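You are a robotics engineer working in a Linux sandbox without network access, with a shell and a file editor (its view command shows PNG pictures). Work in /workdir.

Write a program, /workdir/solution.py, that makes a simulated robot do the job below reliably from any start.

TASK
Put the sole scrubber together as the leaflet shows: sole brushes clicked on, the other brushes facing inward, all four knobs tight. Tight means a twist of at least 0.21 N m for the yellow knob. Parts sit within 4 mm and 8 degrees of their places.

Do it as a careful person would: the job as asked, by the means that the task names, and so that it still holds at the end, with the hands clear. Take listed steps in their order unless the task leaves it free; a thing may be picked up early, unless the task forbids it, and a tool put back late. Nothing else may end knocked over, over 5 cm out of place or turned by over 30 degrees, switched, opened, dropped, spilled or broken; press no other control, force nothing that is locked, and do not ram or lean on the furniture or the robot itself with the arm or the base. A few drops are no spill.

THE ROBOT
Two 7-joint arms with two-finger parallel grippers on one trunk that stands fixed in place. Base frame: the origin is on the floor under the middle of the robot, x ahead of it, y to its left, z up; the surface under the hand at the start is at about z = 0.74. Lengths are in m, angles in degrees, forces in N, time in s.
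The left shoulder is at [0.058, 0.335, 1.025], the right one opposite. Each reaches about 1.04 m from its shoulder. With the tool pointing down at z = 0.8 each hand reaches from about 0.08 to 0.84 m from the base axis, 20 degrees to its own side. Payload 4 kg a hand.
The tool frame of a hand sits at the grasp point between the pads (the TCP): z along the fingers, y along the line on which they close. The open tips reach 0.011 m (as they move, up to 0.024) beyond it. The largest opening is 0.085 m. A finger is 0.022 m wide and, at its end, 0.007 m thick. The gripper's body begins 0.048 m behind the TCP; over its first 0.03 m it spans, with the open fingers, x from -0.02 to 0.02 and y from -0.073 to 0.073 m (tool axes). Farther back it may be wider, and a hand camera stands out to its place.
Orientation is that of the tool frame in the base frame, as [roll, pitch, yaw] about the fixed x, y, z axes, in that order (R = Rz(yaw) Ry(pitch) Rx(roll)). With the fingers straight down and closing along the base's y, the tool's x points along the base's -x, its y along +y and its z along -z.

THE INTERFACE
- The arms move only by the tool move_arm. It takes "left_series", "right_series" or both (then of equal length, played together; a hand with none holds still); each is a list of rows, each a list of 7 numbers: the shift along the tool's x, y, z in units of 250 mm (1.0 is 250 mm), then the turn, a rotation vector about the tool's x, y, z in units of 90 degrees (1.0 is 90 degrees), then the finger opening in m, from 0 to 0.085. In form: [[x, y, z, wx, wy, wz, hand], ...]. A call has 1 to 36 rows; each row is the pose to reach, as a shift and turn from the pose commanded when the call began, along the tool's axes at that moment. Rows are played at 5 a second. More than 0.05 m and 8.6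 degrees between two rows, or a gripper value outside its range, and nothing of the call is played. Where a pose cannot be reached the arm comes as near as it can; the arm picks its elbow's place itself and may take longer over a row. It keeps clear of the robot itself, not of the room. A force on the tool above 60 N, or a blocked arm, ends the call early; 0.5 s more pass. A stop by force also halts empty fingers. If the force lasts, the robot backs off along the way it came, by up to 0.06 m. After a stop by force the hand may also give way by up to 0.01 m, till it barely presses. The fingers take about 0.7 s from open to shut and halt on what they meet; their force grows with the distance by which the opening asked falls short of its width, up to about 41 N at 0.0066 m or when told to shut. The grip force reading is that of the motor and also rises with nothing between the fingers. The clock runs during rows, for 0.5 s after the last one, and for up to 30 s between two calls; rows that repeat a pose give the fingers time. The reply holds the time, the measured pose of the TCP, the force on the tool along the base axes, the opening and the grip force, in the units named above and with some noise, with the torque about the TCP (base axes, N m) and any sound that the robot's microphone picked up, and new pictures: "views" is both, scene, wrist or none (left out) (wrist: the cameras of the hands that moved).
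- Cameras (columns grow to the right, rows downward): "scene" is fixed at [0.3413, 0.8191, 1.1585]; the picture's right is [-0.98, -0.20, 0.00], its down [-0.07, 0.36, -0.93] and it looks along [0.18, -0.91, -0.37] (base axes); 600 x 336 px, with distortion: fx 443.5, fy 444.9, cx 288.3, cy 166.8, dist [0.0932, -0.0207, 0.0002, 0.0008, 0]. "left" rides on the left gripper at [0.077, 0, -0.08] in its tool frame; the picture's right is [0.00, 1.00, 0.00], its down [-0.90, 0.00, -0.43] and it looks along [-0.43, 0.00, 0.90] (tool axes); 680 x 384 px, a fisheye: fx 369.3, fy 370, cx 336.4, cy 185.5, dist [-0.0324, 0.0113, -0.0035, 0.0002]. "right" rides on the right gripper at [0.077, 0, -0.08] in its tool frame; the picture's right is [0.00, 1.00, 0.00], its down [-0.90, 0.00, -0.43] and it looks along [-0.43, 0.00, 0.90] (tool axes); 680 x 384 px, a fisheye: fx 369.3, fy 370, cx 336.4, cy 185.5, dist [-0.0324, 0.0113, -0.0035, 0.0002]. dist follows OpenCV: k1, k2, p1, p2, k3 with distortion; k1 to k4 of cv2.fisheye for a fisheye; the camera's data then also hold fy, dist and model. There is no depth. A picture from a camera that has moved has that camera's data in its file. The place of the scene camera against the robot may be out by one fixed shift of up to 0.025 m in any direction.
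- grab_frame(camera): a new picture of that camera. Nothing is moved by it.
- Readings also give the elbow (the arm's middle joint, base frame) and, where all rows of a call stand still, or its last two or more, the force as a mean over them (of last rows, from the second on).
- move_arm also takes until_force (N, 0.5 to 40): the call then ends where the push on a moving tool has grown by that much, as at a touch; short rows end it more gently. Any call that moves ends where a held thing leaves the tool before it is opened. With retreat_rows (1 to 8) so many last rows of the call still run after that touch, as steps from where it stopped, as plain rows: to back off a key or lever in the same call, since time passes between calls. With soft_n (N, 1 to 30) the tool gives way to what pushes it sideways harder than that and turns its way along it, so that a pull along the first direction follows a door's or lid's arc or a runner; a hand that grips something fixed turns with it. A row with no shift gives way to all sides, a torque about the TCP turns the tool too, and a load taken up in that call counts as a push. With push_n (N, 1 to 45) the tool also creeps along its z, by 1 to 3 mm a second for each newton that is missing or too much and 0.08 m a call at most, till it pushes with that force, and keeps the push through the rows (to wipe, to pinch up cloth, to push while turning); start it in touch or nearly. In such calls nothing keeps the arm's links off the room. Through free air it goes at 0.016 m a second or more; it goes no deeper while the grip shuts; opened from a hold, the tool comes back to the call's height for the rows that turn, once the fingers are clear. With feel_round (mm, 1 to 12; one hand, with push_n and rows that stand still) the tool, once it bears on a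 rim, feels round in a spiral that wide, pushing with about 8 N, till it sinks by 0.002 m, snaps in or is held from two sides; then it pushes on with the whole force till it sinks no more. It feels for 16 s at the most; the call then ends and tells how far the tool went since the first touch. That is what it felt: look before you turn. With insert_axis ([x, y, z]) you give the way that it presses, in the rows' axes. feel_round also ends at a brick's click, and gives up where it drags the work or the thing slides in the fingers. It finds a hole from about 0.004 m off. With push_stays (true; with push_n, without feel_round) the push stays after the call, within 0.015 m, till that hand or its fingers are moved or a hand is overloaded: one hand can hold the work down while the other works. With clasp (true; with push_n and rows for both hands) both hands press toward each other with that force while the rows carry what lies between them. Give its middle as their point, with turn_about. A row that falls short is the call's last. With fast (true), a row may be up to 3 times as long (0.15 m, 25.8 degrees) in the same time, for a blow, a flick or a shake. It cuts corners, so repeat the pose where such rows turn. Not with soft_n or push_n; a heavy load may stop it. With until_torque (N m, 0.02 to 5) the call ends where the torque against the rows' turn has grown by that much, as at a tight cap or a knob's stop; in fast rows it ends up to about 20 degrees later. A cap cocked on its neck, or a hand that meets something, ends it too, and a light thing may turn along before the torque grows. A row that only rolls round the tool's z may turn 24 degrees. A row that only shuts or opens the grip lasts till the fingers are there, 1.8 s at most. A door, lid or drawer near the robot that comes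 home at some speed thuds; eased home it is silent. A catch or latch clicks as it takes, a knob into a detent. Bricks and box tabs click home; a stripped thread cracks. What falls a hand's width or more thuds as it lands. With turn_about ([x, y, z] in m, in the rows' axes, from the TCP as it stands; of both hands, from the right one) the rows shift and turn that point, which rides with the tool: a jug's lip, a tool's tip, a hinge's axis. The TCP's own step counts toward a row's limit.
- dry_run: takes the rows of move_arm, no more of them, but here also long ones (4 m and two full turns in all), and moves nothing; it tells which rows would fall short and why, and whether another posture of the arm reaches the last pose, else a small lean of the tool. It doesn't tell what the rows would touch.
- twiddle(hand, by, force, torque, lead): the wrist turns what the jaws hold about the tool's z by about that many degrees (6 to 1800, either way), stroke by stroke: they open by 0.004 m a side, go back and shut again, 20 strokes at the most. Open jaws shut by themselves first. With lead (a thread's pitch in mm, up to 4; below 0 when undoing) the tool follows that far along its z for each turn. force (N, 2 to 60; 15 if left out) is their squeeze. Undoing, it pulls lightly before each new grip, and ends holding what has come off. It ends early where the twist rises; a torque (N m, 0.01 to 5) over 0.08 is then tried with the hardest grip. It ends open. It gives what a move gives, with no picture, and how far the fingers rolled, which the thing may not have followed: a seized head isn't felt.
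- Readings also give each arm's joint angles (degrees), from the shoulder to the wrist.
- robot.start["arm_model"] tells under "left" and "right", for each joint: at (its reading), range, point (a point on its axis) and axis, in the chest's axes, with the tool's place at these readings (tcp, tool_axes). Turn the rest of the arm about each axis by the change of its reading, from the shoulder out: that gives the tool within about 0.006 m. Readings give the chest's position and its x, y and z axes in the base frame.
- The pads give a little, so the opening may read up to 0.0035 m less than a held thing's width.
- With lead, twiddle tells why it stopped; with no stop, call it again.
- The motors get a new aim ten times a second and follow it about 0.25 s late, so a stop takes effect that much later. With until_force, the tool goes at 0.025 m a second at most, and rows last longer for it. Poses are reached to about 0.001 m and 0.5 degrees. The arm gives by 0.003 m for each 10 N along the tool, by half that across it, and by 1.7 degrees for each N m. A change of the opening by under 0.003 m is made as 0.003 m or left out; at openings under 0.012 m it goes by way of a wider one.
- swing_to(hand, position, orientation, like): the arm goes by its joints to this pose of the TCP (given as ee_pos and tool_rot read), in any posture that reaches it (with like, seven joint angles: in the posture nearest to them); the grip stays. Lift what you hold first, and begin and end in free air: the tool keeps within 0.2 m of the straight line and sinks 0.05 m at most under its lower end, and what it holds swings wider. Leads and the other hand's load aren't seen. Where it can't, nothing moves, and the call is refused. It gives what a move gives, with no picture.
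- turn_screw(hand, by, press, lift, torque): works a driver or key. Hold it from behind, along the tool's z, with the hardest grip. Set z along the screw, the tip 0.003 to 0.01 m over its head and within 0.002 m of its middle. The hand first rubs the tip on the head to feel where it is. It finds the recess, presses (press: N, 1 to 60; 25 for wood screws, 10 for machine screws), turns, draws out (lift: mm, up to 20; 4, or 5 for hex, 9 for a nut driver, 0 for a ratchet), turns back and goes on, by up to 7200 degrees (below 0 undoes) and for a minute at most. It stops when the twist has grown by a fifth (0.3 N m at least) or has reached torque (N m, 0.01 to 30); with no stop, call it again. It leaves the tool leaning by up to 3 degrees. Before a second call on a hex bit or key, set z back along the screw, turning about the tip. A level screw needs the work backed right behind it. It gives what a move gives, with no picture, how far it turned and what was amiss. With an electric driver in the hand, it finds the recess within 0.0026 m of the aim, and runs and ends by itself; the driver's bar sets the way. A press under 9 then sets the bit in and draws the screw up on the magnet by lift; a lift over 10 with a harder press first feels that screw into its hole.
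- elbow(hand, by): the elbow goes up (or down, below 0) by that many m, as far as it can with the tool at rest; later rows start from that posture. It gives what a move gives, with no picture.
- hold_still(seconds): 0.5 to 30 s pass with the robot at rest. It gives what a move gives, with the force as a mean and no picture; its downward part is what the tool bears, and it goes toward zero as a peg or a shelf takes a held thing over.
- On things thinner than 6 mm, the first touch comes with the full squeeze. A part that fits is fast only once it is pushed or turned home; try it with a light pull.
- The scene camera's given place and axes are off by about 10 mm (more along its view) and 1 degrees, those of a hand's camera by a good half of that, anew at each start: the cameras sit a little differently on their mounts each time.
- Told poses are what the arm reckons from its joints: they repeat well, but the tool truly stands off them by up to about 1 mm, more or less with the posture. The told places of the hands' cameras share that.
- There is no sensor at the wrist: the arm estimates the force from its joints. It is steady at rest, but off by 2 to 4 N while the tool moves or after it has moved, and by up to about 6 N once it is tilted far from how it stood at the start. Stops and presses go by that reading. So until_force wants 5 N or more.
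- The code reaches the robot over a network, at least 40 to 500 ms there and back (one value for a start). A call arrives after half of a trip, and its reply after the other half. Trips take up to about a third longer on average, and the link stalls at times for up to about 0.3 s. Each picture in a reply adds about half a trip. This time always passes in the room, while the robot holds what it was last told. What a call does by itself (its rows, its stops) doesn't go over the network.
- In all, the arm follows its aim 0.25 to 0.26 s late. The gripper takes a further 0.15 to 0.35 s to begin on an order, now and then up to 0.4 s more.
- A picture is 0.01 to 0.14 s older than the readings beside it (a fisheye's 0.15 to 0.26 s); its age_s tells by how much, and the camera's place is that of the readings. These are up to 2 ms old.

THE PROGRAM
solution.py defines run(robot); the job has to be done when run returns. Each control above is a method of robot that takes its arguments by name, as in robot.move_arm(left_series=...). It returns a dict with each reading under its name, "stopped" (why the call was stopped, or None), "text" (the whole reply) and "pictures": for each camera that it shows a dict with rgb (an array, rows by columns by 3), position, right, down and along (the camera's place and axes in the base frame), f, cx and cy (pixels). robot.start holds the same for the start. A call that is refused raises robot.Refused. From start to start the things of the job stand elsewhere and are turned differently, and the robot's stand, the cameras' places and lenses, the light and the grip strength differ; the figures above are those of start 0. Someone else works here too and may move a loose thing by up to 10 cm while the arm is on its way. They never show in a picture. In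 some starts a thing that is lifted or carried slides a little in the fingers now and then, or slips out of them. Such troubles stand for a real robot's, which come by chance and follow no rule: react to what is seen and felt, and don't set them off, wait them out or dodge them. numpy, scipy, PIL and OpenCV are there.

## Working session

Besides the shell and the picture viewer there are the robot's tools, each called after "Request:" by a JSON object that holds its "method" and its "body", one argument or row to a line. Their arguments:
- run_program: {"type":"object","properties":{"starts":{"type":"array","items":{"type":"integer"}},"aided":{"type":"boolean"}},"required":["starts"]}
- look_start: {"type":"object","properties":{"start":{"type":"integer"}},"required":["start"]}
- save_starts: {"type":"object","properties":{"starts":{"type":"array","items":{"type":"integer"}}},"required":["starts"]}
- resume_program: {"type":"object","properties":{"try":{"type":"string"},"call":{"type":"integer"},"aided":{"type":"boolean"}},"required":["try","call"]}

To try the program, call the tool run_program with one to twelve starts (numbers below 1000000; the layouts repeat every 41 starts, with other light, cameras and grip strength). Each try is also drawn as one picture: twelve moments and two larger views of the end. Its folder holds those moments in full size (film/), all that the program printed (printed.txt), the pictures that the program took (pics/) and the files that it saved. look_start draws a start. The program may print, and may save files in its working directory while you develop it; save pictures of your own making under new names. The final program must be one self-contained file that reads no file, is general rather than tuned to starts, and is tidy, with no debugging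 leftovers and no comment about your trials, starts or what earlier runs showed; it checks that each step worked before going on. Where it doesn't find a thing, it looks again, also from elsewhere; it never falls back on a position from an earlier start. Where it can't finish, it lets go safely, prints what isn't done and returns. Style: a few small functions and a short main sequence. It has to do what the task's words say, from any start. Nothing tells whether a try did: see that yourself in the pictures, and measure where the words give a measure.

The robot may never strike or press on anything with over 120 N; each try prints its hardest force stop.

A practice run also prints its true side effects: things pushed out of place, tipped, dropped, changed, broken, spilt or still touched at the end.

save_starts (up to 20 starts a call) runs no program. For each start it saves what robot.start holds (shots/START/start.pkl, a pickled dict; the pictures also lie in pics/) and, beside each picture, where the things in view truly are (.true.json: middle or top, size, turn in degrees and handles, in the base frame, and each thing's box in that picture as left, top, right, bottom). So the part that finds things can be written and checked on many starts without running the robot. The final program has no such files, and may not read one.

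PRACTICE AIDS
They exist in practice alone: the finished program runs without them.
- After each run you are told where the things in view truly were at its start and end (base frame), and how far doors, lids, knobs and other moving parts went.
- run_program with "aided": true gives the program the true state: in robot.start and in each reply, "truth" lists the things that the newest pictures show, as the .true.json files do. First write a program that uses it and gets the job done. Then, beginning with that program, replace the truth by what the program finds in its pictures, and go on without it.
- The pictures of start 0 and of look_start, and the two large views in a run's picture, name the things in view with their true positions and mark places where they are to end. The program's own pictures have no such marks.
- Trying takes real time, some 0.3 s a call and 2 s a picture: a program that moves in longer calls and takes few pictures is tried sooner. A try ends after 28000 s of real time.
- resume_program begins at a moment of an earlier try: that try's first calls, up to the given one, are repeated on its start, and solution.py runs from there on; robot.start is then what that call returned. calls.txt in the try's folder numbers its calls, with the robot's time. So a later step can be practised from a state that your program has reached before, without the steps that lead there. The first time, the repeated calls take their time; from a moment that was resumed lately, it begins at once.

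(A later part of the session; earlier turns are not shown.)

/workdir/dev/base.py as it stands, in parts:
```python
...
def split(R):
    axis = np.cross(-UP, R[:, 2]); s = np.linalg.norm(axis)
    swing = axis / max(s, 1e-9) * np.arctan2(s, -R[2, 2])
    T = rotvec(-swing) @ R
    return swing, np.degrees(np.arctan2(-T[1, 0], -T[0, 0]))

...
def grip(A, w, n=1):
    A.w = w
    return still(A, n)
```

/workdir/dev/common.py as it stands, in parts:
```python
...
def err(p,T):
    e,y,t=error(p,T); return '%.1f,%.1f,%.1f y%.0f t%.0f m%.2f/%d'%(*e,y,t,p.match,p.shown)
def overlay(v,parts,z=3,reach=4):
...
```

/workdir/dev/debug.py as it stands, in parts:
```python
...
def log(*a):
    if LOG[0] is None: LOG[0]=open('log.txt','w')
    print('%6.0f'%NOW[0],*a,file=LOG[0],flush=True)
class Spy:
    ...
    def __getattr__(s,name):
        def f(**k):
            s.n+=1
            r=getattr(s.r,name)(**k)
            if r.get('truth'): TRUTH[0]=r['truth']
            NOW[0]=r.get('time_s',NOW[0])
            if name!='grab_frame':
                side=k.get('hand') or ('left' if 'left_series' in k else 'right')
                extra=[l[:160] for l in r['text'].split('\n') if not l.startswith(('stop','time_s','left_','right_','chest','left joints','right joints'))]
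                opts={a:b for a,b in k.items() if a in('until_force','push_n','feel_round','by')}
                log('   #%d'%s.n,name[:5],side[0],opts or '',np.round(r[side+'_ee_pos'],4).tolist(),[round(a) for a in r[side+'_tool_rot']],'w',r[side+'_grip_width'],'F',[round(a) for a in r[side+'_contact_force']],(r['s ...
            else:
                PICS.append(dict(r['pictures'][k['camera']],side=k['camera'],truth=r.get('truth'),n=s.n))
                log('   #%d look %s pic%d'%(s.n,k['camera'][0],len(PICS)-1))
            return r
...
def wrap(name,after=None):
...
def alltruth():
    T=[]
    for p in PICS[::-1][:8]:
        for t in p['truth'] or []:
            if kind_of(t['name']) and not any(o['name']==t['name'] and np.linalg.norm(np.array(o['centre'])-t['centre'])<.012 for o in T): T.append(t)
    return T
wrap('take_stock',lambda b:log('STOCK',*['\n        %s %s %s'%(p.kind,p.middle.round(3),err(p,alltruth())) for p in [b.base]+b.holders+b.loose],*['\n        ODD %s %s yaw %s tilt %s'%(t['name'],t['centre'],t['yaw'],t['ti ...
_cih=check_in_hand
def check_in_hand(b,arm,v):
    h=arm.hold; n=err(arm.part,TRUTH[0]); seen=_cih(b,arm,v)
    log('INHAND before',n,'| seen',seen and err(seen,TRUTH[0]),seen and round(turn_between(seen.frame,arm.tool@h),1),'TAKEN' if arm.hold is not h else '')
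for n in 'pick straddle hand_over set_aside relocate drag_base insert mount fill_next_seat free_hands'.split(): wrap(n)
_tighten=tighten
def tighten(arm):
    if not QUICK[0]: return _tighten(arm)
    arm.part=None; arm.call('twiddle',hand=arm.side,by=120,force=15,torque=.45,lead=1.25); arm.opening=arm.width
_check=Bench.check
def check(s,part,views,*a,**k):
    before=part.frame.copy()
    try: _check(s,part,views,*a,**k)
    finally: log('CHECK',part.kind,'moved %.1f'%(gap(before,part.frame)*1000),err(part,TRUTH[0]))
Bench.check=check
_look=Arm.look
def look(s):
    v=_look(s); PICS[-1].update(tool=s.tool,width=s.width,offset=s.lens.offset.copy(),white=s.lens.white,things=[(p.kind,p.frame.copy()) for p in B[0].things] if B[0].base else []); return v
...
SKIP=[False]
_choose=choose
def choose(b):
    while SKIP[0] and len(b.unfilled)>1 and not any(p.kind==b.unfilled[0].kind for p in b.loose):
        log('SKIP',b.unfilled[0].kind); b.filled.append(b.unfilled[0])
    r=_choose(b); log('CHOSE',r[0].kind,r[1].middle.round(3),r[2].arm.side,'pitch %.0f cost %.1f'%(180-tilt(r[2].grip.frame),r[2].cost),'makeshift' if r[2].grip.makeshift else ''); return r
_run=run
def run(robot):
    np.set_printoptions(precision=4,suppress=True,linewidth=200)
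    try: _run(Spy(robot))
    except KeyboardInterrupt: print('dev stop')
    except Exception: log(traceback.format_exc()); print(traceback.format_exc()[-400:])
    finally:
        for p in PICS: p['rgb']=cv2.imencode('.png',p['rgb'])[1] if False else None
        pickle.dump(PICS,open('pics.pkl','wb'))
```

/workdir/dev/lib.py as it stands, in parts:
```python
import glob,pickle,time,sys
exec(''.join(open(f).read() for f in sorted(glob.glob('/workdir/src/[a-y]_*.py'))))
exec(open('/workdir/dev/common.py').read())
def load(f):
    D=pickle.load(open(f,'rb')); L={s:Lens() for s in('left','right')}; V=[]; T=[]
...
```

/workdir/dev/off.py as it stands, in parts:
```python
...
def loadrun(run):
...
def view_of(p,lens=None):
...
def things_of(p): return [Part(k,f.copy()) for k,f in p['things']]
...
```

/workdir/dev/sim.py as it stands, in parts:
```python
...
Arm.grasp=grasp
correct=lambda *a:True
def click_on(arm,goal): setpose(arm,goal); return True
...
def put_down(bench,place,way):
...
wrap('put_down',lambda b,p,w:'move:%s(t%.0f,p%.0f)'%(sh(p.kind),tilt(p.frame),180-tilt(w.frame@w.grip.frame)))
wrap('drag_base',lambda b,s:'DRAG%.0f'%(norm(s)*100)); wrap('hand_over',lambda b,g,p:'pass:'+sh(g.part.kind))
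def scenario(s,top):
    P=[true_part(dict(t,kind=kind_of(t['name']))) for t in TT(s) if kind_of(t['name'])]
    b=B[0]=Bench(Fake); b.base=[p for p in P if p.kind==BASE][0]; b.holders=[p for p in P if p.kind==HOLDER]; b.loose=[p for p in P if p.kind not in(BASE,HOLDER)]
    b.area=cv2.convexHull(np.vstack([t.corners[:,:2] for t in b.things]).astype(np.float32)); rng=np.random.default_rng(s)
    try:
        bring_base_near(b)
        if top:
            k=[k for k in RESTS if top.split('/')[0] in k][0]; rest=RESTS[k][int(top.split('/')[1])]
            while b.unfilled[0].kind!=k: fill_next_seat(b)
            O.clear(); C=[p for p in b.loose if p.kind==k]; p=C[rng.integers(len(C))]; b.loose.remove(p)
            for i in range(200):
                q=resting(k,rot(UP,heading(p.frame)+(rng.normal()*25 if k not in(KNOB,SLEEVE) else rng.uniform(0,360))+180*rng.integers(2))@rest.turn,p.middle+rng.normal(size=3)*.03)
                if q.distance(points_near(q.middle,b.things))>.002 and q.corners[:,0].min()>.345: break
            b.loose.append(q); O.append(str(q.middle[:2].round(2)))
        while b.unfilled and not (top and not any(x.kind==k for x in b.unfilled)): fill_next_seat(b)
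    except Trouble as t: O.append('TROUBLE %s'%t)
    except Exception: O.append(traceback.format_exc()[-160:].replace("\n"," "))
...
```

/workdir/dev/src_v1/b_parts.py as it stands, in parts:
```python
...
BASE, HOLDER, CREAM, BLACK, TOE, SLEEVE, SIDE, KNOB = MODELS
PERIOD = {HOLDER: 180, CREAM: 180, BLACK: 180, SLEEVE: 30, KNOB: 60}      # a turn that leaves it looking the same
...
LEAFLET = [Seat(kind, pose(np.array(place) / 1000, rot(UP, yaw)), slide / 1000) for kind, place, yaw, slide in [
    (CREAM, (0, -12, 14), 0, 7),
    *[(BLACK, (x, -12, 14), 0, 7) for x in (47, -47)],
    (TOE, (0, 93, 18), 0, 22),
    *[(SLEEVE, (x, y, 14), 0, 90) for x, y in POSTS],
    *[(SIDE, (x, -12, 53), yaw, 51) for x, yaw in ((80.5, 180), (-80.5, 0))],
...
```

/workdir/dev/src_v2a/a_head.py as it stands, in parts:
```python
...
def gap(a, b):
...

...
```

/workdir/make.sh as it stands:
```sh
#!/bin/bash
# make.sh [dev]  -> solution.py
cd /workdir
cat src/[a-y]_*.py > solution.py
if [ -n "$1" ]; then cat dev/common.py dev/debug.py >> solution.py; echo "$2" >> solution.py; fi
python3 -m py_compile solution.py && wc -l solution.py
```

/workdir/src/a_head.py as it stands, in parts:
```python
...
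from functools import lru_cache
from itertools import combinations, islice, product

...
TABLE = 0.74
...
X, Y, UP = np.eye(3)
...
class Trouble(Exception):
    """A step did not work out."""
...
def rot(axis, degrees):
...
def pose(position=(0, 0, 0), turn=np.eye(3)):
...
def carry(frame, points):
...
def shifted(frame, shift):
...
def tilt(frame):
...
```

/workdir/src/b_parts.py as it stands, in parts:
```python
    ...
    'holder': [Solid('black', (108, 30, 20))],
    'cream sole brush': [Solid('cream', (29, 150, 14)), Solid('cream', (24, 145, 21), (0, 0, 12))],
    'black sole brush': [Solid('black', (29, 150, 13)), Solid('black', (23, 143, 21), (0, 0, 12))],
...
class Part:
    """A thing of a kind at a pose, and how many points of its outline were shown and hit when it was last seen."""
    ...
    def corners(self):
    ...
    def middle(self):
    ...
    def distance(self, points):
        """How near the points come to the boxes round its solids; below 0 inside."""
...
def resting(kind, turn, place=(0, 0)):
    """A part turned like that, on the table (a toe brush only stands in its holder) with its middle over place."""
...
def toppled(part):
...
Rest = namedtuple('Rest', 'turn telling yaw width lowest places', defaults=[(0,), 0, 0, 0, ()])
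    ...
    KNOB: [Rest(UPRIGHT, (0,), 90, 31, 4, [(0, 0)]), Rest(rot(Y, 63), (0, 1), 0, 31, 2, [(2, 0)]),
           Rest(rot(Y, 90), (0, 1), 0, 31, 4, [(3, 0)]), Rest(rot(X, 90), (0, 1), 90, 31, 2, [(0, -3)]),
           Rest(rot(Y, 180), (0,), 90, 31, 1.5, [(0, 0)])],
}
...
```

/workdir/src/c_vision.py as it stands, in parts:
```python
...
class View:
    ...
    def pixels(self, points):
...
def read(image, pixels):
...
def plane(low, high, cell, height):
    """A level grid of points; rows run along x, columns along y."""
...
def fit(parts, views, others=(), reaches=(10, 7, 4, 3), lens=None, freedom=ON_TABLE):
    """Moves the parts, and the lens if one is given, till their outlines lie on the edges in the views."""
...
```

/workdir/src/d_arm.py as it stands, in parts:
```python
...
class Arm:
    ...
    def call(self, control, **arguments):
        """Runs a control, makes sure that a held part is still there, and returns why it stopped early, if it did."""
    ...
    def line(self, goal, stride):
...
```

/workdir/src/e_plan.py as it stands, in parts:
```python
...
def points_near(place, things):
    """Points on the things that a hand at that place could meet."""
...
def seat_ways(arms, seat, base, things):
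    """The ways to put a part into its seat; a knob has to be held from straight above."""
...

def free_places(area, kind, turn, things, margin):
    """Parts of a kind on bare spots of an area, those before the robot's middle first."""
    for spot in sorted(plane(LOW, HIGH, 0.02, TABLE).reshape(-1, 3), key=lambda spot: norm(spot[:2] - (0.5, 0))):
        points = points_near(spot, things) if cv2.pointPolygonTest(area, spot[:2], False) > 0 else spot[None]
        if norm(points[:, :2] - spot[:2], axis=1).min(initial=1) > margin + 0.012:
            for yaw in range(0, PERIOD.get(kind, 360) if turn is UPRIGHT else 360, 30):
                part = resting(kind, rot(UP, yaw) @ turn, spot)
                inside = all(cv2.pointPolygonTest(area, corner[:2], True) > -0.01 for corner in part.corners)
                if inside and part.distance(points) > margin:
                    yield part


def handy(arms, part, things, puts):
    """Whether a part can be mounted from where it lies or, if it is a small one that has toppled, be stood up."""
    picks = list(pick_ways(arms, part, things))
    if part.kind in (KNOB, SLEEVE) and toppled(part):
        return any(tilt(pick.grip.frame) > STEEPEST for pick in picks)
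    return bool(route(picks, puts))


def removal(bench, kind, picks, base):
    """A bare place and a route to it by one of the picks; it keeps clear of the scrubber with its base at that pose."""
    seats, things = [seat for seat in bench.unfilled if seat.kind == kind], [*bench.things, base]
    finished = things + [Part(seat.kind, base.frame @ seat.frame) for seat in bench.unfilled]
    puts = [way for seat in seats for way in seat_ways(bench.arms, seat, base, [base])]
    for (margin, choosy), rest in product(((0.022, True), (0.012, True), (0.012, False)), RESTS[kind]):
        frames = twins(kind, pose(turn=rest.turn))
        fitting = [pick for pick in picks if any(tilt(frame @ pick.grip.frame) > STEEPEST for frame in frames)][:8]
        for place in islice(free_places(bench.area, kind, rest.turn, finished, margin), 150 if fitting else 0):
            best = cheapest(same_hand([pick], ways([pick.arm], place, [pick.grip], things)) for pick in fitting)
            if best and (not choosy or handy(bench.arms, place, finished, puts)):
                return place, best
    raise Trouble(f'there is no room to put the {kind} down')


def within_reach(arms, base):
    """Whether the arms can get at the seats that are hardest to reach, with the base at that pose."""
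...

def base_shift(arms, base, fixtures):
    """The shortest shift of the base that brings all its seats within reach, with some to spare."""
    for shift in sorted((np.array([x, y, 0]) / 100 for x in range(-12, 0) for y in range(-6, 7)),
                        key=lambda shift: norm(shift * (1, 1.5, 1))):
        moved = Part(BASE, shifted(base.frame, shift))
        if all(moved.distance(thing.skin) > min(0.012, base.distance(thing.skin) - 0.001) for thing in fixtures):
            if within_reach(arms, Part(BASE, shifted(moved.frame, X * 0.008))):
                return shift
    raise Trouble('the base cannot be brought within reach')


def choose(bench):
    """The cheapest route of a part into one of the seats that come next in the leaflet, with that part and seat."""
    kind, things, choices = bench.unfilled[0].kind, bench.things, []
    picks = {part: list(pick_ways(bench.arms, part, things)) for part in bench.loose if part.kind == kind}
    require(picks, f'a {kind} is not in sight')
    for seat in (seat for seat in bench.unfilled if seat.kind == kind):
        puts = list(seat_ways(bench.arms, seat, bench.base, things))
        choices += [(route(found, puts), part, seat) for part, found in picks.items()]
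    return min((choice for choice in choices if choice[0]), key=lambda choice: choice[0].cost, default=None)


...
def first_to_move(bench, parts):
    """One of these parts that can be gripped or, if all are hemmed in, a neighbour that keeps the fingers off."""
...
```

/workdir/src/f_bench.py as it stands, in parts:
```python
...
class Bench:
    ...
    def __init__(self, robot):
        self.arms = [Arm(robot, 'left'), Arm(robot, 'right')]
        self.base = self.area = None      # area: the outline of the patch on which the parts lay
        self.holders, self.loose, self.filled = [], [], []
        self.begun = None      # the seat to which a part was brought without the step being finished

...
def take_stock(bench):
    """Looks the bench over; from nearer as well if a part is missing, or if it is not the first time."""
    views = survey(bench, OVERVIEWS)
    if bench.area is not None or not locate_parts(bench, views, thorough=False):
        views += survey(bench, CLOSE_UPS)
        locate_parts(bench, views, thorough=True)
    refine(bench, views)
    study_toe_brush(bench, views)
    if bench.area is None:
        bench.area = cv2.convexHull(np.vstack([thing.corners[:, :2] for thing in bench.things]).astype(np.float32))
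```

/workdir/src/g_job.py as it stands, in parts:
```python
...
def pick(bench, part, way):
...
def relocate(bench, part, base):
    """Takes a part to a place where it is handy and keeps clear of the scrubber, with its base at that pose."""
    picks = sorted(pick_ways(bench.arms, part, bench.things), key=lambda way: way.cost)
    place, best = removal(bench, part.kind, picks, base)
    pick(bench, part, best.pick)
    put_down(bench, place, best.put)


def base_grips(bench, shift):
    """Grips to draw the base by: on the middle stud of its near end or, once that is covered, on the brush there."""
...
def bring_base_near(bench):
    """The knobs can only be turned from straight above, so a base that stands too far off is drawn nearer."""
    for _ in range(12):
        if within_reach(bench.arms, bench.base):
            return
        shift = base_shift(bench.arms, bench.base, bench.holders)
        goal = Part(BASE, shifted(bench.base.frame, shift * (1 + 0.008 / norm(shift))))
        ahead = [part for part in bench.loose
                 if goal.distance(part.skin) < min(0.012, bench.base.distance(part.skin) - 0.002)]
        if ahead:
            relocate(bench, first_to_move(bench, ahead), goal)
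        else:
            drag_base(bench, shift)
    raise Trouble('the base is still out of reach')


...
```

View /workdir/dev/a.png

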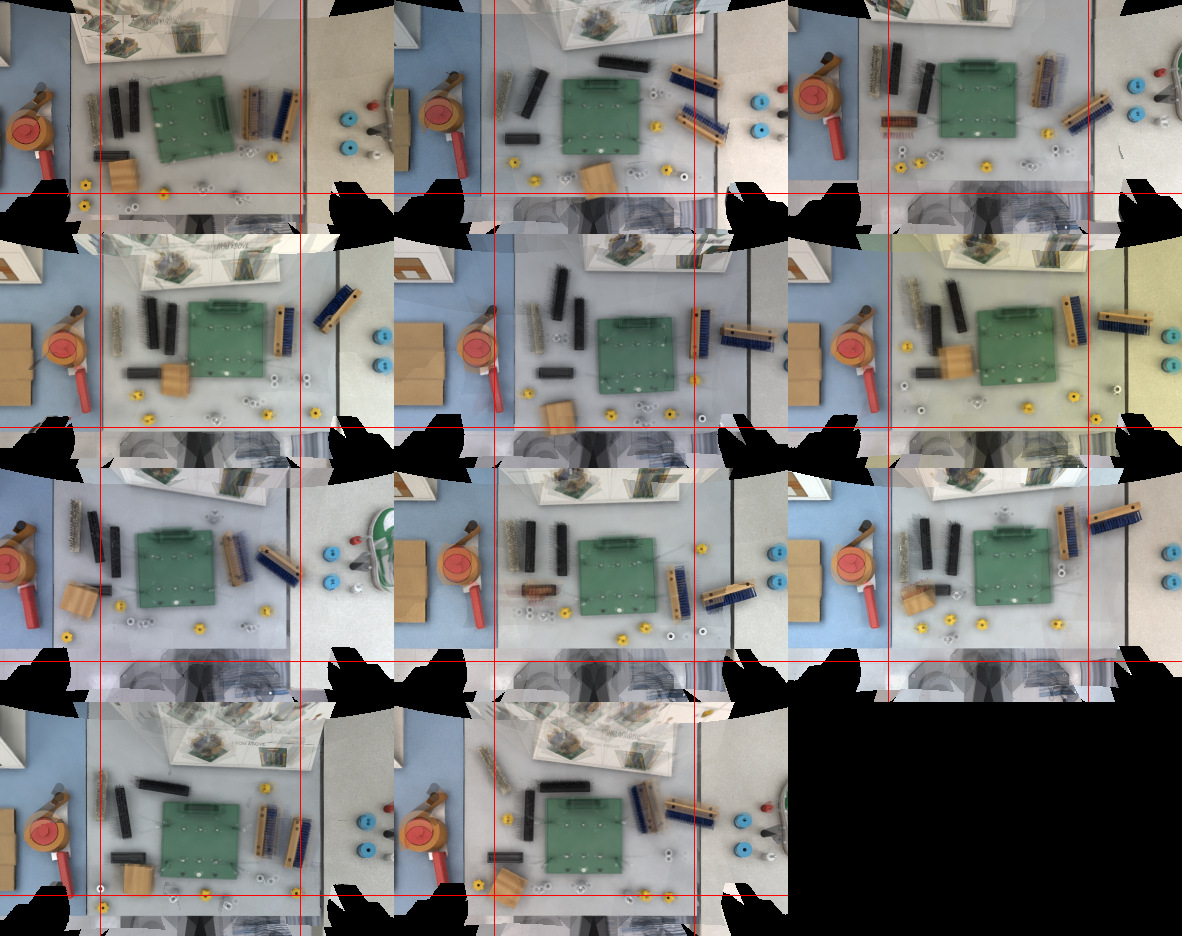

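```bash
cd /workdir && python3 - <<'E'
p='src/e_plan.py'; s=open(p).read()
a=s.index("def free_places("); b=s.index("def handy(")
s=s[:a]+'''def free_places(area, kind, turn, things, margin):
    """Parts of a kind on bare spots between two corners of the bench, those before the robot's middle first."""
    for spot in sorted(plane(*area, 0.02, TABLE).reshape(-1, 3), key=lambda spot: norm(spot[:2] - (0.5, 0))):
        points = points_near(spot, things)
        if norm(points[:, :2] - spot[:2], axis=1).min(initial=1) > margin + 0.012:
            for yaw in range(0, PERIOD.get(kind, 360) if turn is UPRIGHT else 360, 30):
                part = resting(kind, rot(UP, yaw) @ turn, spot)
                if np.all(np.abs(part.corners[:, :2] - np.clip(part.corners[:, :2], *area)) < 0.015):
                    if part.distance(points) > margin:
                        yield part


'''+s[b:]
s=s.replace('''    puts = [way for seat in seats for way in seat_ways(bench.arms, seat, base, [base])]
''','''    earlier = [base] + [Part(seat.kind, base.frame @ seat.frame) for seat in takewhile(lambda seat: seat.kind != kind, LEAFLET)]
    puts = [way for seat in seats for way in seat_ways(bench.arms, seat, base, earlier)]
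''')
a=s.index("def base_shift("); b=s.index("def choose(")
s=s[:a]+'''def ahead_of(base, shift, things):
    """The things that the base would come too near if it were shifted so."""
    moved = Part(BASE, shifted(base.frame, shift))
    return [thing for thing in things if moved.distance(thing.skin) < min(0.012, base.distance(thing.skin) - 0.002)]


def base_shift(bench):
    """A shift of the base that brings all its seats well within reach, short and with little in its way."""
    def bother(shift):
        weights = [{KNOB: 0.03, SLEEVE: 0.03}.get(part.kind, 0.08) for part in ahead_of(bench.base, shift, bench.loose)]
        return norm(shift * (1, 1.5, 1)) + sum(weights)

    shifts = [np.array([x, y, 0]) / 100 for x in range(-12, 0) for y in range(-6, 7)]
    for shift in sorted(shifts, key=bother):
        if not ahead_of(bench.base, shift, bench.holders):
            if within_reach(bench.arms, Part(BASE, shifted(bench.base.frame, shift + X * 0.008))):
                return shift
    raise Trouble('the base cannot be brought within reach')


'''+s[b:]
open(p,'w').write(s)
p='src/a_head.py'; s=open(p).read()
s=s.replace("islice, product","islice, product, takewhile")
open(p,'w').write(s)
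p='src/g_job.py'; s=open(p).read()
a=s.index("        shift = base_shift("); b=s.index("        else:\n            drag_base")
s=s[:a]+'''        shift = base_shift(bench)
        ahead = ahead_of(bench.base, shift, bench.loose)
        if ahead:
            relocate(bench, first_to_move(bench, ahead), Part(BASE, shifted(bench.base.frame, shift)))
'''+s[b:]
open(p,'w').write(s)
p='src/f_bench.py'; s=open(p).read()
s=s.replace('''        bench.area = cv2.convexHull(np.vstack([thing.corners[:, :2] for thing in bench.things]).astype(np.float32))
''','''        middles = np.array([thing.middle[:2] for thing in bench.things])
        bench.area = np.maximum(middles.min(0), (0, -0.36)), np.minimum(middles.max(0) + (0.03, 0.02), (0.73, 0.36))
''').replace("# area: the outline of the patch on which the parts lay","# area: two corners of the patch on which the parts lay")
open(p,'w').write(s)
p='dev/sim.py'; s=open(p).read()
s=s.replace("b.area=cv2.convexHull(np.vstack([t.corners[:,:2] for t in b.things]).astype(np.float32));","M=np.array([t.middle[:2] for t in b.things]); b.area=np.maximum(M.min(0), (0, -0.36)), np.minimum(M.max(0) + (0.03, 0.02), (0.73, 0.36));").replace("q.corners[:,0].min()>.345","q.corners[:,0].min()>b.area[0][0]-.04")
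open(p,'w').write(s)
E
export OMP_NUM_THREADS=1 && timeout 100 python3 dev/sim.py 7 && (timeout 450 python3 dev/sim.py $(seq 1 14) > /tmp/a.txt 2>&1 & timeout 450 python3 dev/sim.py $(seq 15 29) > /tmp/b.txt 2>&1; wait; cat /tmp/a.txt /tmp/b.txt | cut -c1-200)
```

```text
 7 DRAG3 pass:toe move:knob(t0,p0) 6s
 1 DRAG5 pass:toe 9s
 2 pass:toe 8s
 3 move:black(t0,p30) pass:toe move:knob(t0,p0) 7s
 4 DRAG1 pass:toe 5s
 5 DRAG2 move:black(t0,p20) 5s
 6 move:knob(t0,p20) move:knob(t0,p0) 7s
 7 DRAG3 pass:toe move:knob(t0,p0) 7s
 8 6s
 9 pass:toe 6s
 10 move:sleeve(t0,p0) move:sleeve(t0,p0) move:sleeve(t0,p0) move:knob(t0,p0) DRAG8 pass:toe 14s
 11 DRAG4 move:side(t0,p10) 6s
 12 move:knob(t0,p0) DRAG2 4s
 13 pass:toe move:knob(t0,p0) 5s
 14 move:sleeve(t0,p0) move:knob(t0,p0) DRAG4 pass:toe 8s
 15 DRAG4 pass:toe 7s
 16 pass:toe 5s
 17 7s
 18 pass:toe 6s
 19 6s
 20 move:knob(t0,p0) 6s
 21 move:black(t0,p20) 9s
 22 7s
 23 move:knob(t0,p0) DRAG4 move:sleeve(t0,p30) move:toe(t0,p20) move:side(t0,p20) move:knob(t0,p0) 11s
 24 pass:toe 6s
 25 move:knob(t0,p0) 5s
 26 DRAG1 4s
 27 DRAG3 pass:toe move:side(t0,p10) 4s
 28 5s
 29 pass:toe move:side(t0,p10) move:knob(t0,p10) 4s
```

```bash
cd /workdir && export OMP_NUM_THREADS=1 && (timeout 560 python3 dev/sim.py black/1 black/2 side/1 side/2 toe/3 0 2 3 5 8 9 13 17 > /tmp/a.txt 2>&1 & timeout 560 python3 dev/sim.py sleeve/1 knob/1 knob/3 knob/4 cream/1 0 2 3 5 8 9 13 17 > /tmp/b.txt 2>&1; wait; cat /tmp/a.txt /tmp/b.txt | sed -e 's/move://g' -e 's/ sole brush//' -e 's/TROUBLE/!!/' | cut -c1-130)
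```

```text
black/1 0 [0.67 0.23] pass:black 1s
black/1 2 [0.68 0.17] pass:black 1s
black/1 3 [0.69 0.15] pass:black black(t0,p30) 2s
black/1 5 [0.76 0.29] pass:black black(t0,p20) 2s
black/1 8 [0.7 0.3] pass:black 1s
black/1 9 [0.66 0.06] pass:black 1s
black/1 13 [0.73 0.17] pass:black 1s
black/1 17 [0.71 0.16] pass:black 1s
black/2 0 [0.67 0.23] pass:black 1s
black/2 2 [0.68 0.17] pass:black 1s
black/2 3 [0.69 0.15] pass:black black(t0,p30) 2s
black/2 5 [0.76 0.29] pass:black black(t0,p20) 3s
black/2 8 [0.7 0.3] pass:black 1s
black/2 9 [0.66 0.06] pass:black 1s
black/2 13 [0.73 0.17] pass:black 1s
black/2 17 [0.71 0.16] pass:black 1s
side/1 0 [ 0.58 -0.29] pass:side 6s
side/1 2 [ 0.66 -0.42] pass:side 6s
side/1 3 [ 0.6  -0.34] pass:side 7s
side/1 5 [ 0.63 -0.28] pass:side 7s
side/1 8 [ 0.65 -0.29] pass:side 5s
side/1 9 [ 0.63 -0.29] pass:side 6s
side/1 13 [ 0.74 -0.4 ] pass:side 5s
side/1 17 [ 0.75 -0.4 ] pass:side 6s
side/2 0 [ 0.58 -0.29] pass:side 8s
side/2 2 [ 0.66 -0.42] pass:side 7s
side/2 3 [ 0.6  -0.34] pass:side 8s
side/2 5 [ 0.63 -0.28] pass:side 7s
side/2 8 [ 0.65 -0.29] pass:side 4s
side/2 9 [ 0.69 -0.32] pass:side 4s
side/2 13 [ 0.74 -0.4 ] pass:side 3s
side/2 17 [ 0.75 -0.4 ] pass:side 5s
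toe/3 0 [0.47 0.19] pass:toe 2s
toe/3 2 [ 0.41 -0.03] pass:toe 1s
toe/3 3 [0.46 0.  ] pass:toe 3s
toe/3 5 [0.6  0.28] pass:toe 3s
toe/3 8 [0.5  0.29] pass:toe 1s
toe/3 9 [0.45 0.11] pass:toe 1s
toe/3 13 [0.62 0.09] pass:toe 1s
toe/3 17 [0.58 0.1 ] pass:toe 2s
sleeve/1 0 [ 0.48 -0.18] sleeve(t0,p40) 5s
sleeve/1 2 [ 0.51 -0.42] sleeve(t0,p40) 4s
sleeve/1 3 [ 0.71 -0.2 ] sleeve(t90,p20) sleeve(t0,p40) 6s
sleeve/1 5 [ 0.52 -0.2 ] sleeve(t0,p40) 6s
sleeve/1 8 [ 0.38 -0.27] sleeve(t0,p40) 5s
sleeve/1 9 [ 0.48 -0.16] sleeve(t0,p40) 4s
sleeve/1 13 [0.48 0.21] sleeve(t0,p40) 5s
sleeve/1 17 [ 0.54 -0.39] sleeve(t0,p40) 6s
knob/1 0 [ 0.74 -0.19] knob(t0,p13) 6s
knob/1 2 [ 0.47 -0.33] knob(t0,p13) 5s
knob/1 3 [ 0.48 -0.24] knob(t0,p13) 6s
knob/1 5 [0.48 0.02] knob(t0,p13) 7s
knob/1 8 [ 0.37 -0.12] knob(t0,p13) 4s
knob/1 9 [ 0.45 -0.06] knob(t63,p20) knob(t0,p13) 5s
knob/1 13 [ 0.52 -0.25] knob(t0,p23) 4s
knob/1 17 [ 0.41 -0.12] knob(t63,p20) knob(t0,p23) 7s
knob/3 0 [ 0.74 -0.19] knob(t90,p40) knob(t90,p40) knob(t90,p40) knob(t90,p40) knob(t90,p40) knob(t90,p40) !! there is no way to b
knob/3 2 [ 0.47 -0.33] knob(t90,p40) knob(t90,p40) knob(t90,p40) knob(t90,p40) knob(t90,p40) knob(t90,p40) !! there is no way to b
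knob/3 3 [ 0.48 -0.24] knob(t90,p40) knob(t90,p40) knob(t90,p40) knob(t90,p40) knob(t90,p40) knob(t90,p40) !! there is no way to b
knob/3 5 [0.48 0.02] knob(t90,p20) knob(t90,p50) knob(t90,p50) knob(t90,p50) knob(t90,p50) knob(t90,p50) !! there is no way to bri
knob/3 8 [ 0.37 -0.12] knob(t90,p40) knob(t90,p40) knob(t90,p40) knob(t90,p40) knob(t90,p40) knob(t90,p40) !! there is no way to b
knob/3 9 [ 0.45 -0.06] knob(t90,p20) knob(t90,p50) knob(t90,p50) knob(t90,p50) knob(t90,p50) knob(t90,p50) !! there is no way to b
knob/3 13 [ 0.52 -0.25] knob(t90,p40) knob(t90,p40) knob(t90,p40) knob(t90,p40) knob(t90,p40) knob(t90,p40) !! there is no way to 
knob/3 17 [ 0.41 -0.12] knob(t90,p40) knob(t90,p40) knob(t90,p40) knob(t90,p40) knob(t90,p40) knob(t90,p40) !! there is no way to 
knob/4 0 [ 0.74 -0.19] knob(t90,p40) knob(t90,p40) knob(t90,p40) knob(t90,p40) knob(t90,p40) knob(t90,p40) !! there is no way to b
knob/4 2 [ 0.47 -0.33] knob(t90,p40) knob(t90,p40) knob(t90,p40) knob(t90,p40) knob(t90,p40) knob(t90,p40) !! there is no way to b
knob/4 3 [ 0.48 -0.24] knob(t90,p40) knob(t90,p40) knob(t90,p40) knob(t90,p40) knob(t90,p40) knob(t90,p40) !! there is no way to b
```

```bash
cd /workdir && grep -h -A12 "pick knob" runs/024_start{3,13,24,29}/log.txt | grep -E "CHECK knob|w 0.0(28|29|3[0-3])" | awk '{print}' | cut -c1-110 | head -14; cat > /tmp/d.py <<'E'
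exec(open('/workdir/dev/off.py').read())
P=loadrun('024_start3'); ims=[]
for p in P:
    K=[t for t in things_of(p) if t.kind==KNOB and norm(t.middle-p['tool'][:3,3])<.08 and t.frame[2,3]<.745]
    if K and len(ims)<4:
        v=view_of(p); k=K[0]; fit([k],[v]); im=overlay(v,[k],3); u=v.pixels(k.middle)*3
        a=v.pixels(carry(k.frame,[(0,0,.019),(.02,0,.019)]))*3; cv2.line(im,tuple(a[0].astype(int)),tuple(a[1].astype(int)),(255,0,0),2)
        ims.append(cv2.warpAffine(im,np.array([[1,0,150-u[0]],[0,1,150-u[1]]]),(300,300)))
cv2.imwrite('/workdir/dev/a.png',np.hstack(ims))
E
python3 /tmp/d.py; grep -n "KNOB" dev/src_v1/b_parts.py
```

```text
   598 CHECK knob moved 1.1 -0.1,-1.0,0.0 y-0 t0 m1.00/50
   601 CHECK knob moved 0.2 -0.3,-1.0,0.0 y-0 t0 m1.00/100
   606    #276 move_ l  [0.4927, 0.2369, 0.7689] [180, 0, 3] w 0.0284 F [-2, -2, 0]  
   608    #277 move_ l  [0.4927, 0.2368, 0.8866] [180, 0, 3] w 0.0284 F [2, -3, -2]  
   639 CHECK knob moved 0.3 0.7,0.8,0.0 y0 t0 m1.00/50
   642 CHECK knob moved 0.2 0.5,0.9,0.0 y0 t0 m1.00/100
   647    #297 move_ r  [0.4717, -0.2179, 0.7687] [-180, 0, -61] w 0.0284 F [-1, -2, -1]  
   649    #298 move_ r  [0.4727, -0.2181, 0.8864] [-180, 0, -61] w 0.0284 F [-1, -1, -1]  
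   680 CHECK knob moved 0.4 0.3,-0.0,0.0 y-0 t0 m1.00/50
   682 CHECK knob moved 0.4 0.2,-0.5,0.0 y-0 t0 m1.00/100
   688    #316 move_ r  [0.441, 0.1728, 0.7686] [180, 0, 93] w 0.0284 F [0, -1, 1]  
   689    #317 move_ r  [0.4401, 0.1723, 0.8861] [180, 0, 93] w 0.0284 F [0, -1, -2]  
   691    #318 move_ r  [0.4401, 0.1726, 0.958] [180, 0, 93] w 0.0284 F [-1, 0, 0]  
   714 CHECK knob moved 0.3 0.1,0.4,0.0 y-0 t0 m1.00/50
39:BASE, HOLDER, CREAM, BLACK, TOE, SLEEVE, SIDE, KNOB = MODELS
40:PERIOD = {HOLDER: 180, CREAM: 180, BLACK: 180, SLEEVE: 30, KNOB: 60}      # a turn that leaves it looking the same
52:    *[(KNOB, (x, y, 93), 0, 11) for x, y in POSTS]]]
129:           KNOB: (90, 31, 6, [(0, 0)])}
169:    if part.kind in (SLEEVE, KNOB):
```

View /workdir/dev/a.png

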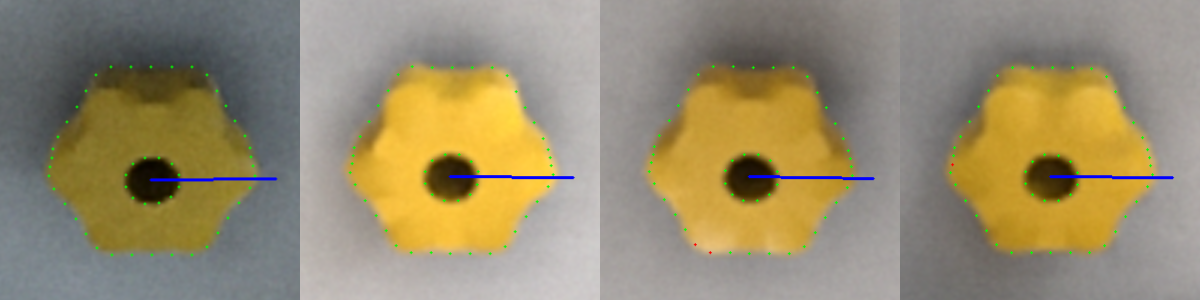

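```bash
cd /workdir && python3 - <<'E'
p='src/b_parts.py'; s=open(p).read()
s=s.replace("Rest(rot(Y, 90), (0, 1), 0, 31, 4, [(3, 0)]), Rest(rot(X, 90), (0, 1), 90, 31, 2, [(0, -3)]),","Rest(rot(Y, 90), (0, 1), 0, 31, 1.5, [(7, 0)]), Rest(rot(X, 90), (0, 1), 90, 31, 1.5, [(0, -7)]),")
s=s.replace("Rest(rot(Y, 180), (0,), 90, 31, 1.5, [(0, 0)])]","Rest(rot(Y, 180), (0,), 90, 31, 1.5, [(0, 2), (0, -2)])]")
open(p,'w').write(s)
p='src/g_job.py'; s=open(p).read()
s=s.replace('''    pick(bench, part, best.pick)
    put_down(bench, place, best.put)
''','''    pick(bench, part, best.pick)
    put_down(bench, place, best.put)
    if toppled(place):
        take_stock(bench)
''')
open(p,'w').write(s)
p='dev/sim.py'; s=open(p).read()
s=s.replace("correct=lambda","take_stock=correct=lambda")
open(p,'w').write(s)
E
export OMP_NUM_THREADS=1 && (timeout 560 python3 dev/sim.py knob/2 cream/1 toe/1 toe/2  0 2 3 5 8 9 > /tmp/a.txt 2>&1 & timeout 560 python3 dev/sim.py knob/3 knob/4  0 2 3 5 8 9 > /tmp/b.txt 2>&1; wait; cat /tmp/a.txt /tmp/b.txt | sed -e 's/move://g' -e 's/ sole brush//' -e 's/TROUBLE/!!/' | cut -c1-110)
```

```text
knob/2 0 [ 0.74 -0.19] knob(t0,p40) 6s
knob/2 2 [ 0.47 -0.33] knob(t0,p40) 6s
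knob/2 3 [ 0.48 -0.24] knob(t0,p40) 8s
knob/2 5 [0.48 0.02] knob(t0,p40) 7s
knob/2 8 [ 0.37 -0.12] knob(t0,p40) 6s
knob/2 9 [ 0.45 -0.06] knob(t63,p27) knob(t0,p13) 5s
cream/1 0 [0.72 0.3 ] pass:cream 0s
cream/1 2 [0.62 0.27] pass:cream 0s
cream/1 3 [0.63 0.27] pass:cream 0s
cream/1 5 [0.75 0.35] pass:cream 1s
cream/1 8 [0.73 0.37] pass:cream 0s
cream/1 9 [0.64 0.19] pass:cream 0s
toe/1 0 [0.47 0.19] pass:toe 2s
toe/1 2 [ 0.41 -0.03] pass:toe 2s
toe/1 3 [ 0.46 -0.03] pass:toe 3s
toe/1 5 [0.6  0.28] pass:toe 3s
toe/1 8 [0.5  0.29] pass:toe 1s
toe/1 9 [0.45 0.11] pass:toe 2s
toe/2 0 [0.47 0.19] pass:toe 2s
toe/2 2 [ 0.41 -0.03] pass:toe 2s
toe/2 3 [0.46 0.  ] pass:toe 3s
toe/2 5 [0.6  0.28] [far 4] [far 4] pass:toe 3s
toe/2 8 [0.5  0.29] pass:toe 1s
toe/2 9 [0.45 0.11] pass:toe 1s
knob/3 0 [ 0.74 -0.19] knob(t90,p20) knob(t0,p50) 11s
knob/3 2 [ 0.47 -0.33] knob(t0,p40) 6s
knob/3 3 [ 0.48 -0.24] knob(t0,p40) 6s
knob/3 5 [0.48 0.02] knob(t90,p20) knob(t0,p40) 11s
knob/3 8 [ 0.37 -0.12] knob(t0,p40) 4s
knob/3 9 [ 0.45 -0.06] knob(t0,p40) 5s
knob/4 0 [ 0.74 -0.19] knob(t90,p40) knob(t0,p50) 9s
knob/4 2 [ 0.47 -0.33] knob(t90,p40) knob(t0,p50) 10s
knob/4 3 [ 0.48 -0.24] knob(t90,p40) knob(t0,p40) 10s
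knob/4 5 [0.48 0.02] knob(t90,p40) knob(t0,p40) 11s
knob/4 8 [ 0.37 -0.12] knob(t90,p40) knob(t0,p50) 10s
knob/4 9 [ 0.45 -0.06] knob(t90,p40) knob(t0,p40) 9s
```

```bash
cd /workdir && python3 - <<'E'
s=open('dev/debug.py').read()
a=s.index("_cih=check_in_hand"); b=s.index("_look=Arm.look")
s=s[:a]+'''_cih=check_in_hand
def check_in_hand(b,arm,v):
    h=arm.hold; n=err(arm.part,TRUTH[0]); _cih(b,arm,v)
    log('INHAND before',n,'TAKEN' if arm.hold is not h else '')
for n in 'pick straddle hand_over put_down relocate drag_base click_on slide_on mount fill_next_seat free_hands finish_step'.split(): wrap(n)
_tighten=tighten
def tighten(arm):
    if not QUICK[0]: n=_tighten(arm); log('TIGHT',n); return n
    arm.part=None; arm.call('twiddle',hand=arm.side,by=120,force=15,torque=.45,lead=1.25); arm.opening=arm.width; return 6
_correct=correct
def correct(part,*a,**k):
    before=part.frame.copy(); r=_correct(part,*a,**k)
    log('CHECK',part.kind,'moved %.1f'%(gap(before,part.frame)*1000),err(part,TRUTH[0]),'' if r else 'AGAINST'); return r
_on_post=on_post
def on_post(arm):
    r=_on_post(arm); log('ON_POST' if r else 'OFF_POST'); return r
'''+s[b:]
a=s.index("    r=_choose(b)"); b=s.index("_run=run")
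s=s[:a]+'''    r=_choose(b)
    if r: log('CHOSE',r[1].kind,r[1].middle.round(3),*['%s p%.0f'%(w.arm.side,180-tilt(w.frame@w.grip.frame)) for w in r[0][1:]],'cost %.1f'%r[0].cost)
    return r
'''+s[b:]
s=s.replace("            r=getattr(s.r,name)(**k)\n","            try: r=getattr(s.r,name)(**k)\n            except s.Refused as e: log('REFUSED',name,str(e)[:80]); raise\n")
s=s.replace("        pickle.dump(PICS","        if B[0] and B[0].base: log('END',*['\\n        FIN %s %s'%(p.kind,err(p,alltruth())) for p in []])\n        pickle.dump(PICS")
open('dev/debug.py','w').write(s)
E
cat > dev/sum.sh <<'E'
#!/bin/bash
# sum.sh RUNPREFIX : short story of each try
for d in /workdir/runs/$1*; do echo "== $(basename $d) $(tail -2 $d/log.txt | grep -o '^ *[0-9]*' | tail -1) s, tight: $(grep TIGHT $d/log.txt | awk '{printf "%s ",$3}')"; grep -E "TROUBLE|ODD|SKIP|Error|REFUSED|^ *[0-9]+ (relocate|drag_base|hand_over)|thud|crack|AGAINST|OFF_POST" $d/log.txt | sed -e 's/; the commanded pose.*measured one//' -e 's/  */ /g' -e 's/#[0-9]* move_.*heard/heard/' | cut -c1-${2:-120}; done
E
./make.sh dev "ATTEMPTS=6"
```

```text
1511 solution.py
```

Request:
{"method": "run_program", "body": {
  "starts": [7,23],
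  "aided": true
}}

```text
start 7: the program ran to its end; ended at 1923 s after 674 calls; force stops 0; side effects: none; picture: runs/028_start7/film.png
truly, at the start (base frame, m): scrubber base middle [0.662, -0.078, 0.792], turned -90.0 degrees; red toe brush middle [0.546, 0.068, 0.756], turned -1.0 degrees; blue side brush middle [0.687, -0.253, 0.76], turned -93.0 degrees; blue side brush middle [0.753, -0.402, 0.76], turned 50.0 degrees; spacer sleeve middle [0.544, -0.227, 0.759], turned -31.0 degrees; spacer sleeve middle [0.482, -0.15, 0.759], turned -28.0 degrees; spacer sleeve middle [0.545, -0.315, 0.759], turned -134.0 degrees; spacer sleeve middle [0.437, -0.045, 0.759], turned -132.0 degrees; black sole brush middle [0.692, 0.085, 0.758], turned -93.0 degrees; cream sole brush middle [0.687, 0.247, 0.758], turned -88.0 degrees; black sole brush middle [0.71, 0.14, 0.758], turned -86.0 degrees; yellow knob middle [0.429, 0.149, 0.75], turned -8.0 degrees; yellow knob middle [0.498, 0.181, 0.75], turned -128.0 degrees; yellow knob middle [0.441, -0.202, 0.75], turned 21.0 degrees; yellow knob middle [0.446, -0.344, 0.75], turned -12.0 degrees; lace spool middle [0.585, -0.54, 0.752], turned 90.0 degrees
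truly, at the end (base frame, m): scrubber base middle [0.63, -0.08, 0.792], turned -90.0 degrees; red toe brush middle [0.713, -0.079, 0.8], turned -91.0 degrees; blue side brush middle [0.687, -0.253, 0.76], turned -93.0 degrees; blue side brush middle [0.753, -0.402, 0.76], turned 50.0 degrees; spacer sleeve middle [0.544, -0.227, 0.759], turned -31.0 degrees; spacer sleeve middle [0.468, 0.001, 0.759], turned -12.0 degrees; spacer sleeve middle [0.566, -0.173, 0.773], turned -165.0 degrees; spacer sleeve middle [0.567, 0.015, 0.773], turned 136.0 degrees; black sole brush middle [0.618, -0.127, 0.772], turned -90.0 degrees; cream sole brush middle [0.618, -0.08, 0.772], turned -90.0 degrees; black sole brush middle [0.618, -0.033, 0.772], turned -90.0 degrees; yellow knob middle [0.429, 0.149, 0.75], turned -8.0 degrees; yellow knob middle [0.498, 0.181, 0.75], turned -128.0 degrees; yellow knob middle [0.441, -0.202, 0.75], turned 21.0 degrees; yellow knob middle [0.446, -0.344, 0.75], turned -12.0 degrees; brown carton right bottom flap middle [0.508, 0.57, 0.744], turned to -0.0 degrees (shut 90.0, open 0.0)
truly, parts that move: brown carton right bottom flap turns from 90 (shut) to 0 (open) degrees: -0 at the start, -0 to -0 on the way, -0 at the end; brown carton back bottom flap turns from 90 (shut) to 0 (open) degrees: 0 at the start, 0 to 0 on the way, 0 at the end; brown carton back wall turns from 90 (shut) to 0 (open) degrees: 178 at the start, 178 to 178 on the way, 178 at the end
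the toe brush sits askew
the sleeve does not go into its place
the sleeve does not go into its place
the sleeve does not go into its place
the sleeve does not go into its place
the sleeve does not go into its place
Not done: sleeve, sleeve, side brush, side brush, knob, knob, knob, knob

start 23: the program ran to its end; ended at 2159 s after 764 calls; force stops 0; side effects: sc knob1 on the floor; picture: runs/028_start23/film.png
truly, at the start (base frame, m): scrubber base middle [0.681, -0.072, 0.792], turned -88.0 degrees; red toe brush middle [0.588, 0.211, 0.77], turned 112.0 degrees; blue side brush middle [0.779, -0.238, 0.76], turned -84.0 degrees; blue side brush middle [0.817, -0.369, 0.76], turned -164.0 degrees; spacer sleeve middle [0.598, 0.085, 0.759], turned -122.0 degrees; spacer sleeve middle [0.829, -0.044, 0.759], turned 63.0 degrees; spacer sleeve middle [0.476, 0.109, 0.759], turned 135.0 degrees; spacer sleeve middle [0.667, -0.223, 0.759], turned -171.0 degrees; black sole brush middle [0.732, 0.103, 0.758], turned -95.0 degrees; cream sole brush middle [0.709, 0.253, 0.758], turned -89.0 degrees; black sole brush middle [0.749, 0.187, 0.758], turned -86.0 degrees; yellow knob middle [0.527, 0.111, 0.75], turned -60.0 degrees; yellow knob middle [0.501, 0.197, 0.75], turned -61.0 degrees; yellow knob middle [0.514, 0.017, 0.75], turned 85.0 degrees; yellow knob middle [0.512, -0.205, 0.75], turned 88.0 degrees; lace spool middle [0.635, -0.54, 0.752], turned 90.0 degrees
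truly, at the end (base frame, m): scrubber base middle [0.648, -0.056, 0.792], turned -93.0 degrees; red toe brush middle [0.728, -0.061, 0.8], turned -93.0 degrees; blue side brush middle [0.779, -0.238, 0.76], turned -84.0 degrees; blue side brush middle [0.817, -0.369, 0.76], turned -164.0 degrees; spacer sleeve middle [0.598, 0.085, 0.759], turned -122.0 degrees; spacer sleeve middle [0.589, 0.041, 0.773], turned 123.0 degrees; spacer sleeve middle [0.58, -0.146, 0.773], turned 103.0 degrees; spacer sleeve middle [0.497, 0.02, 0.759], turned -156.0 degrees; black sole brush middle [0.634, -0.102, 0.772], turned -93.0 degrees; cream sole brush middle [0.636, -0.055, 0.772], turned -93.0 degrees; black sole brush middle [0.639, -0.008, 0.772], turned -93.0 degrees; yellow knob middle [0.527, 0.111, 0.75], turned -60.0 degrees; yellow knob middle [0.497, -0.04, 0.75], turned 30.0 degrees; yellow knob middle [0.512, -0.205, 0.75], turned 88.0 degrees; brown carton right bottom flap middle [0.558, 0.57, 0.744], turned to -0.0 degrees (shut 90.0, open 0.0); brown carton back bottom flap middle [0.554, 0.605, 0.751], turned to 0.0 degrees (shut 90.0, open 0.0)
truly, parts that move: brown carton right bottom flap turns from 90 (shut) to 0 (open) degrees: -0 at the start, -0 to -0 on the way, -0 at the end; brown carton back bottom flap turns from 90 (shut) to 0 (open) degrees: 0 at the start, 0 to 0 on the way, 0 at the end
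the toe brush does not go into its place
the fingers did not close on the toe brush as they should
the sleeve does not go into its place
the sleeve does not go into its place
the sleeve does not go into its place
the sleeve does not go into its place
Not done: sleeve, sleeve, side brush, side brush, knob, knob, knob, knob
```

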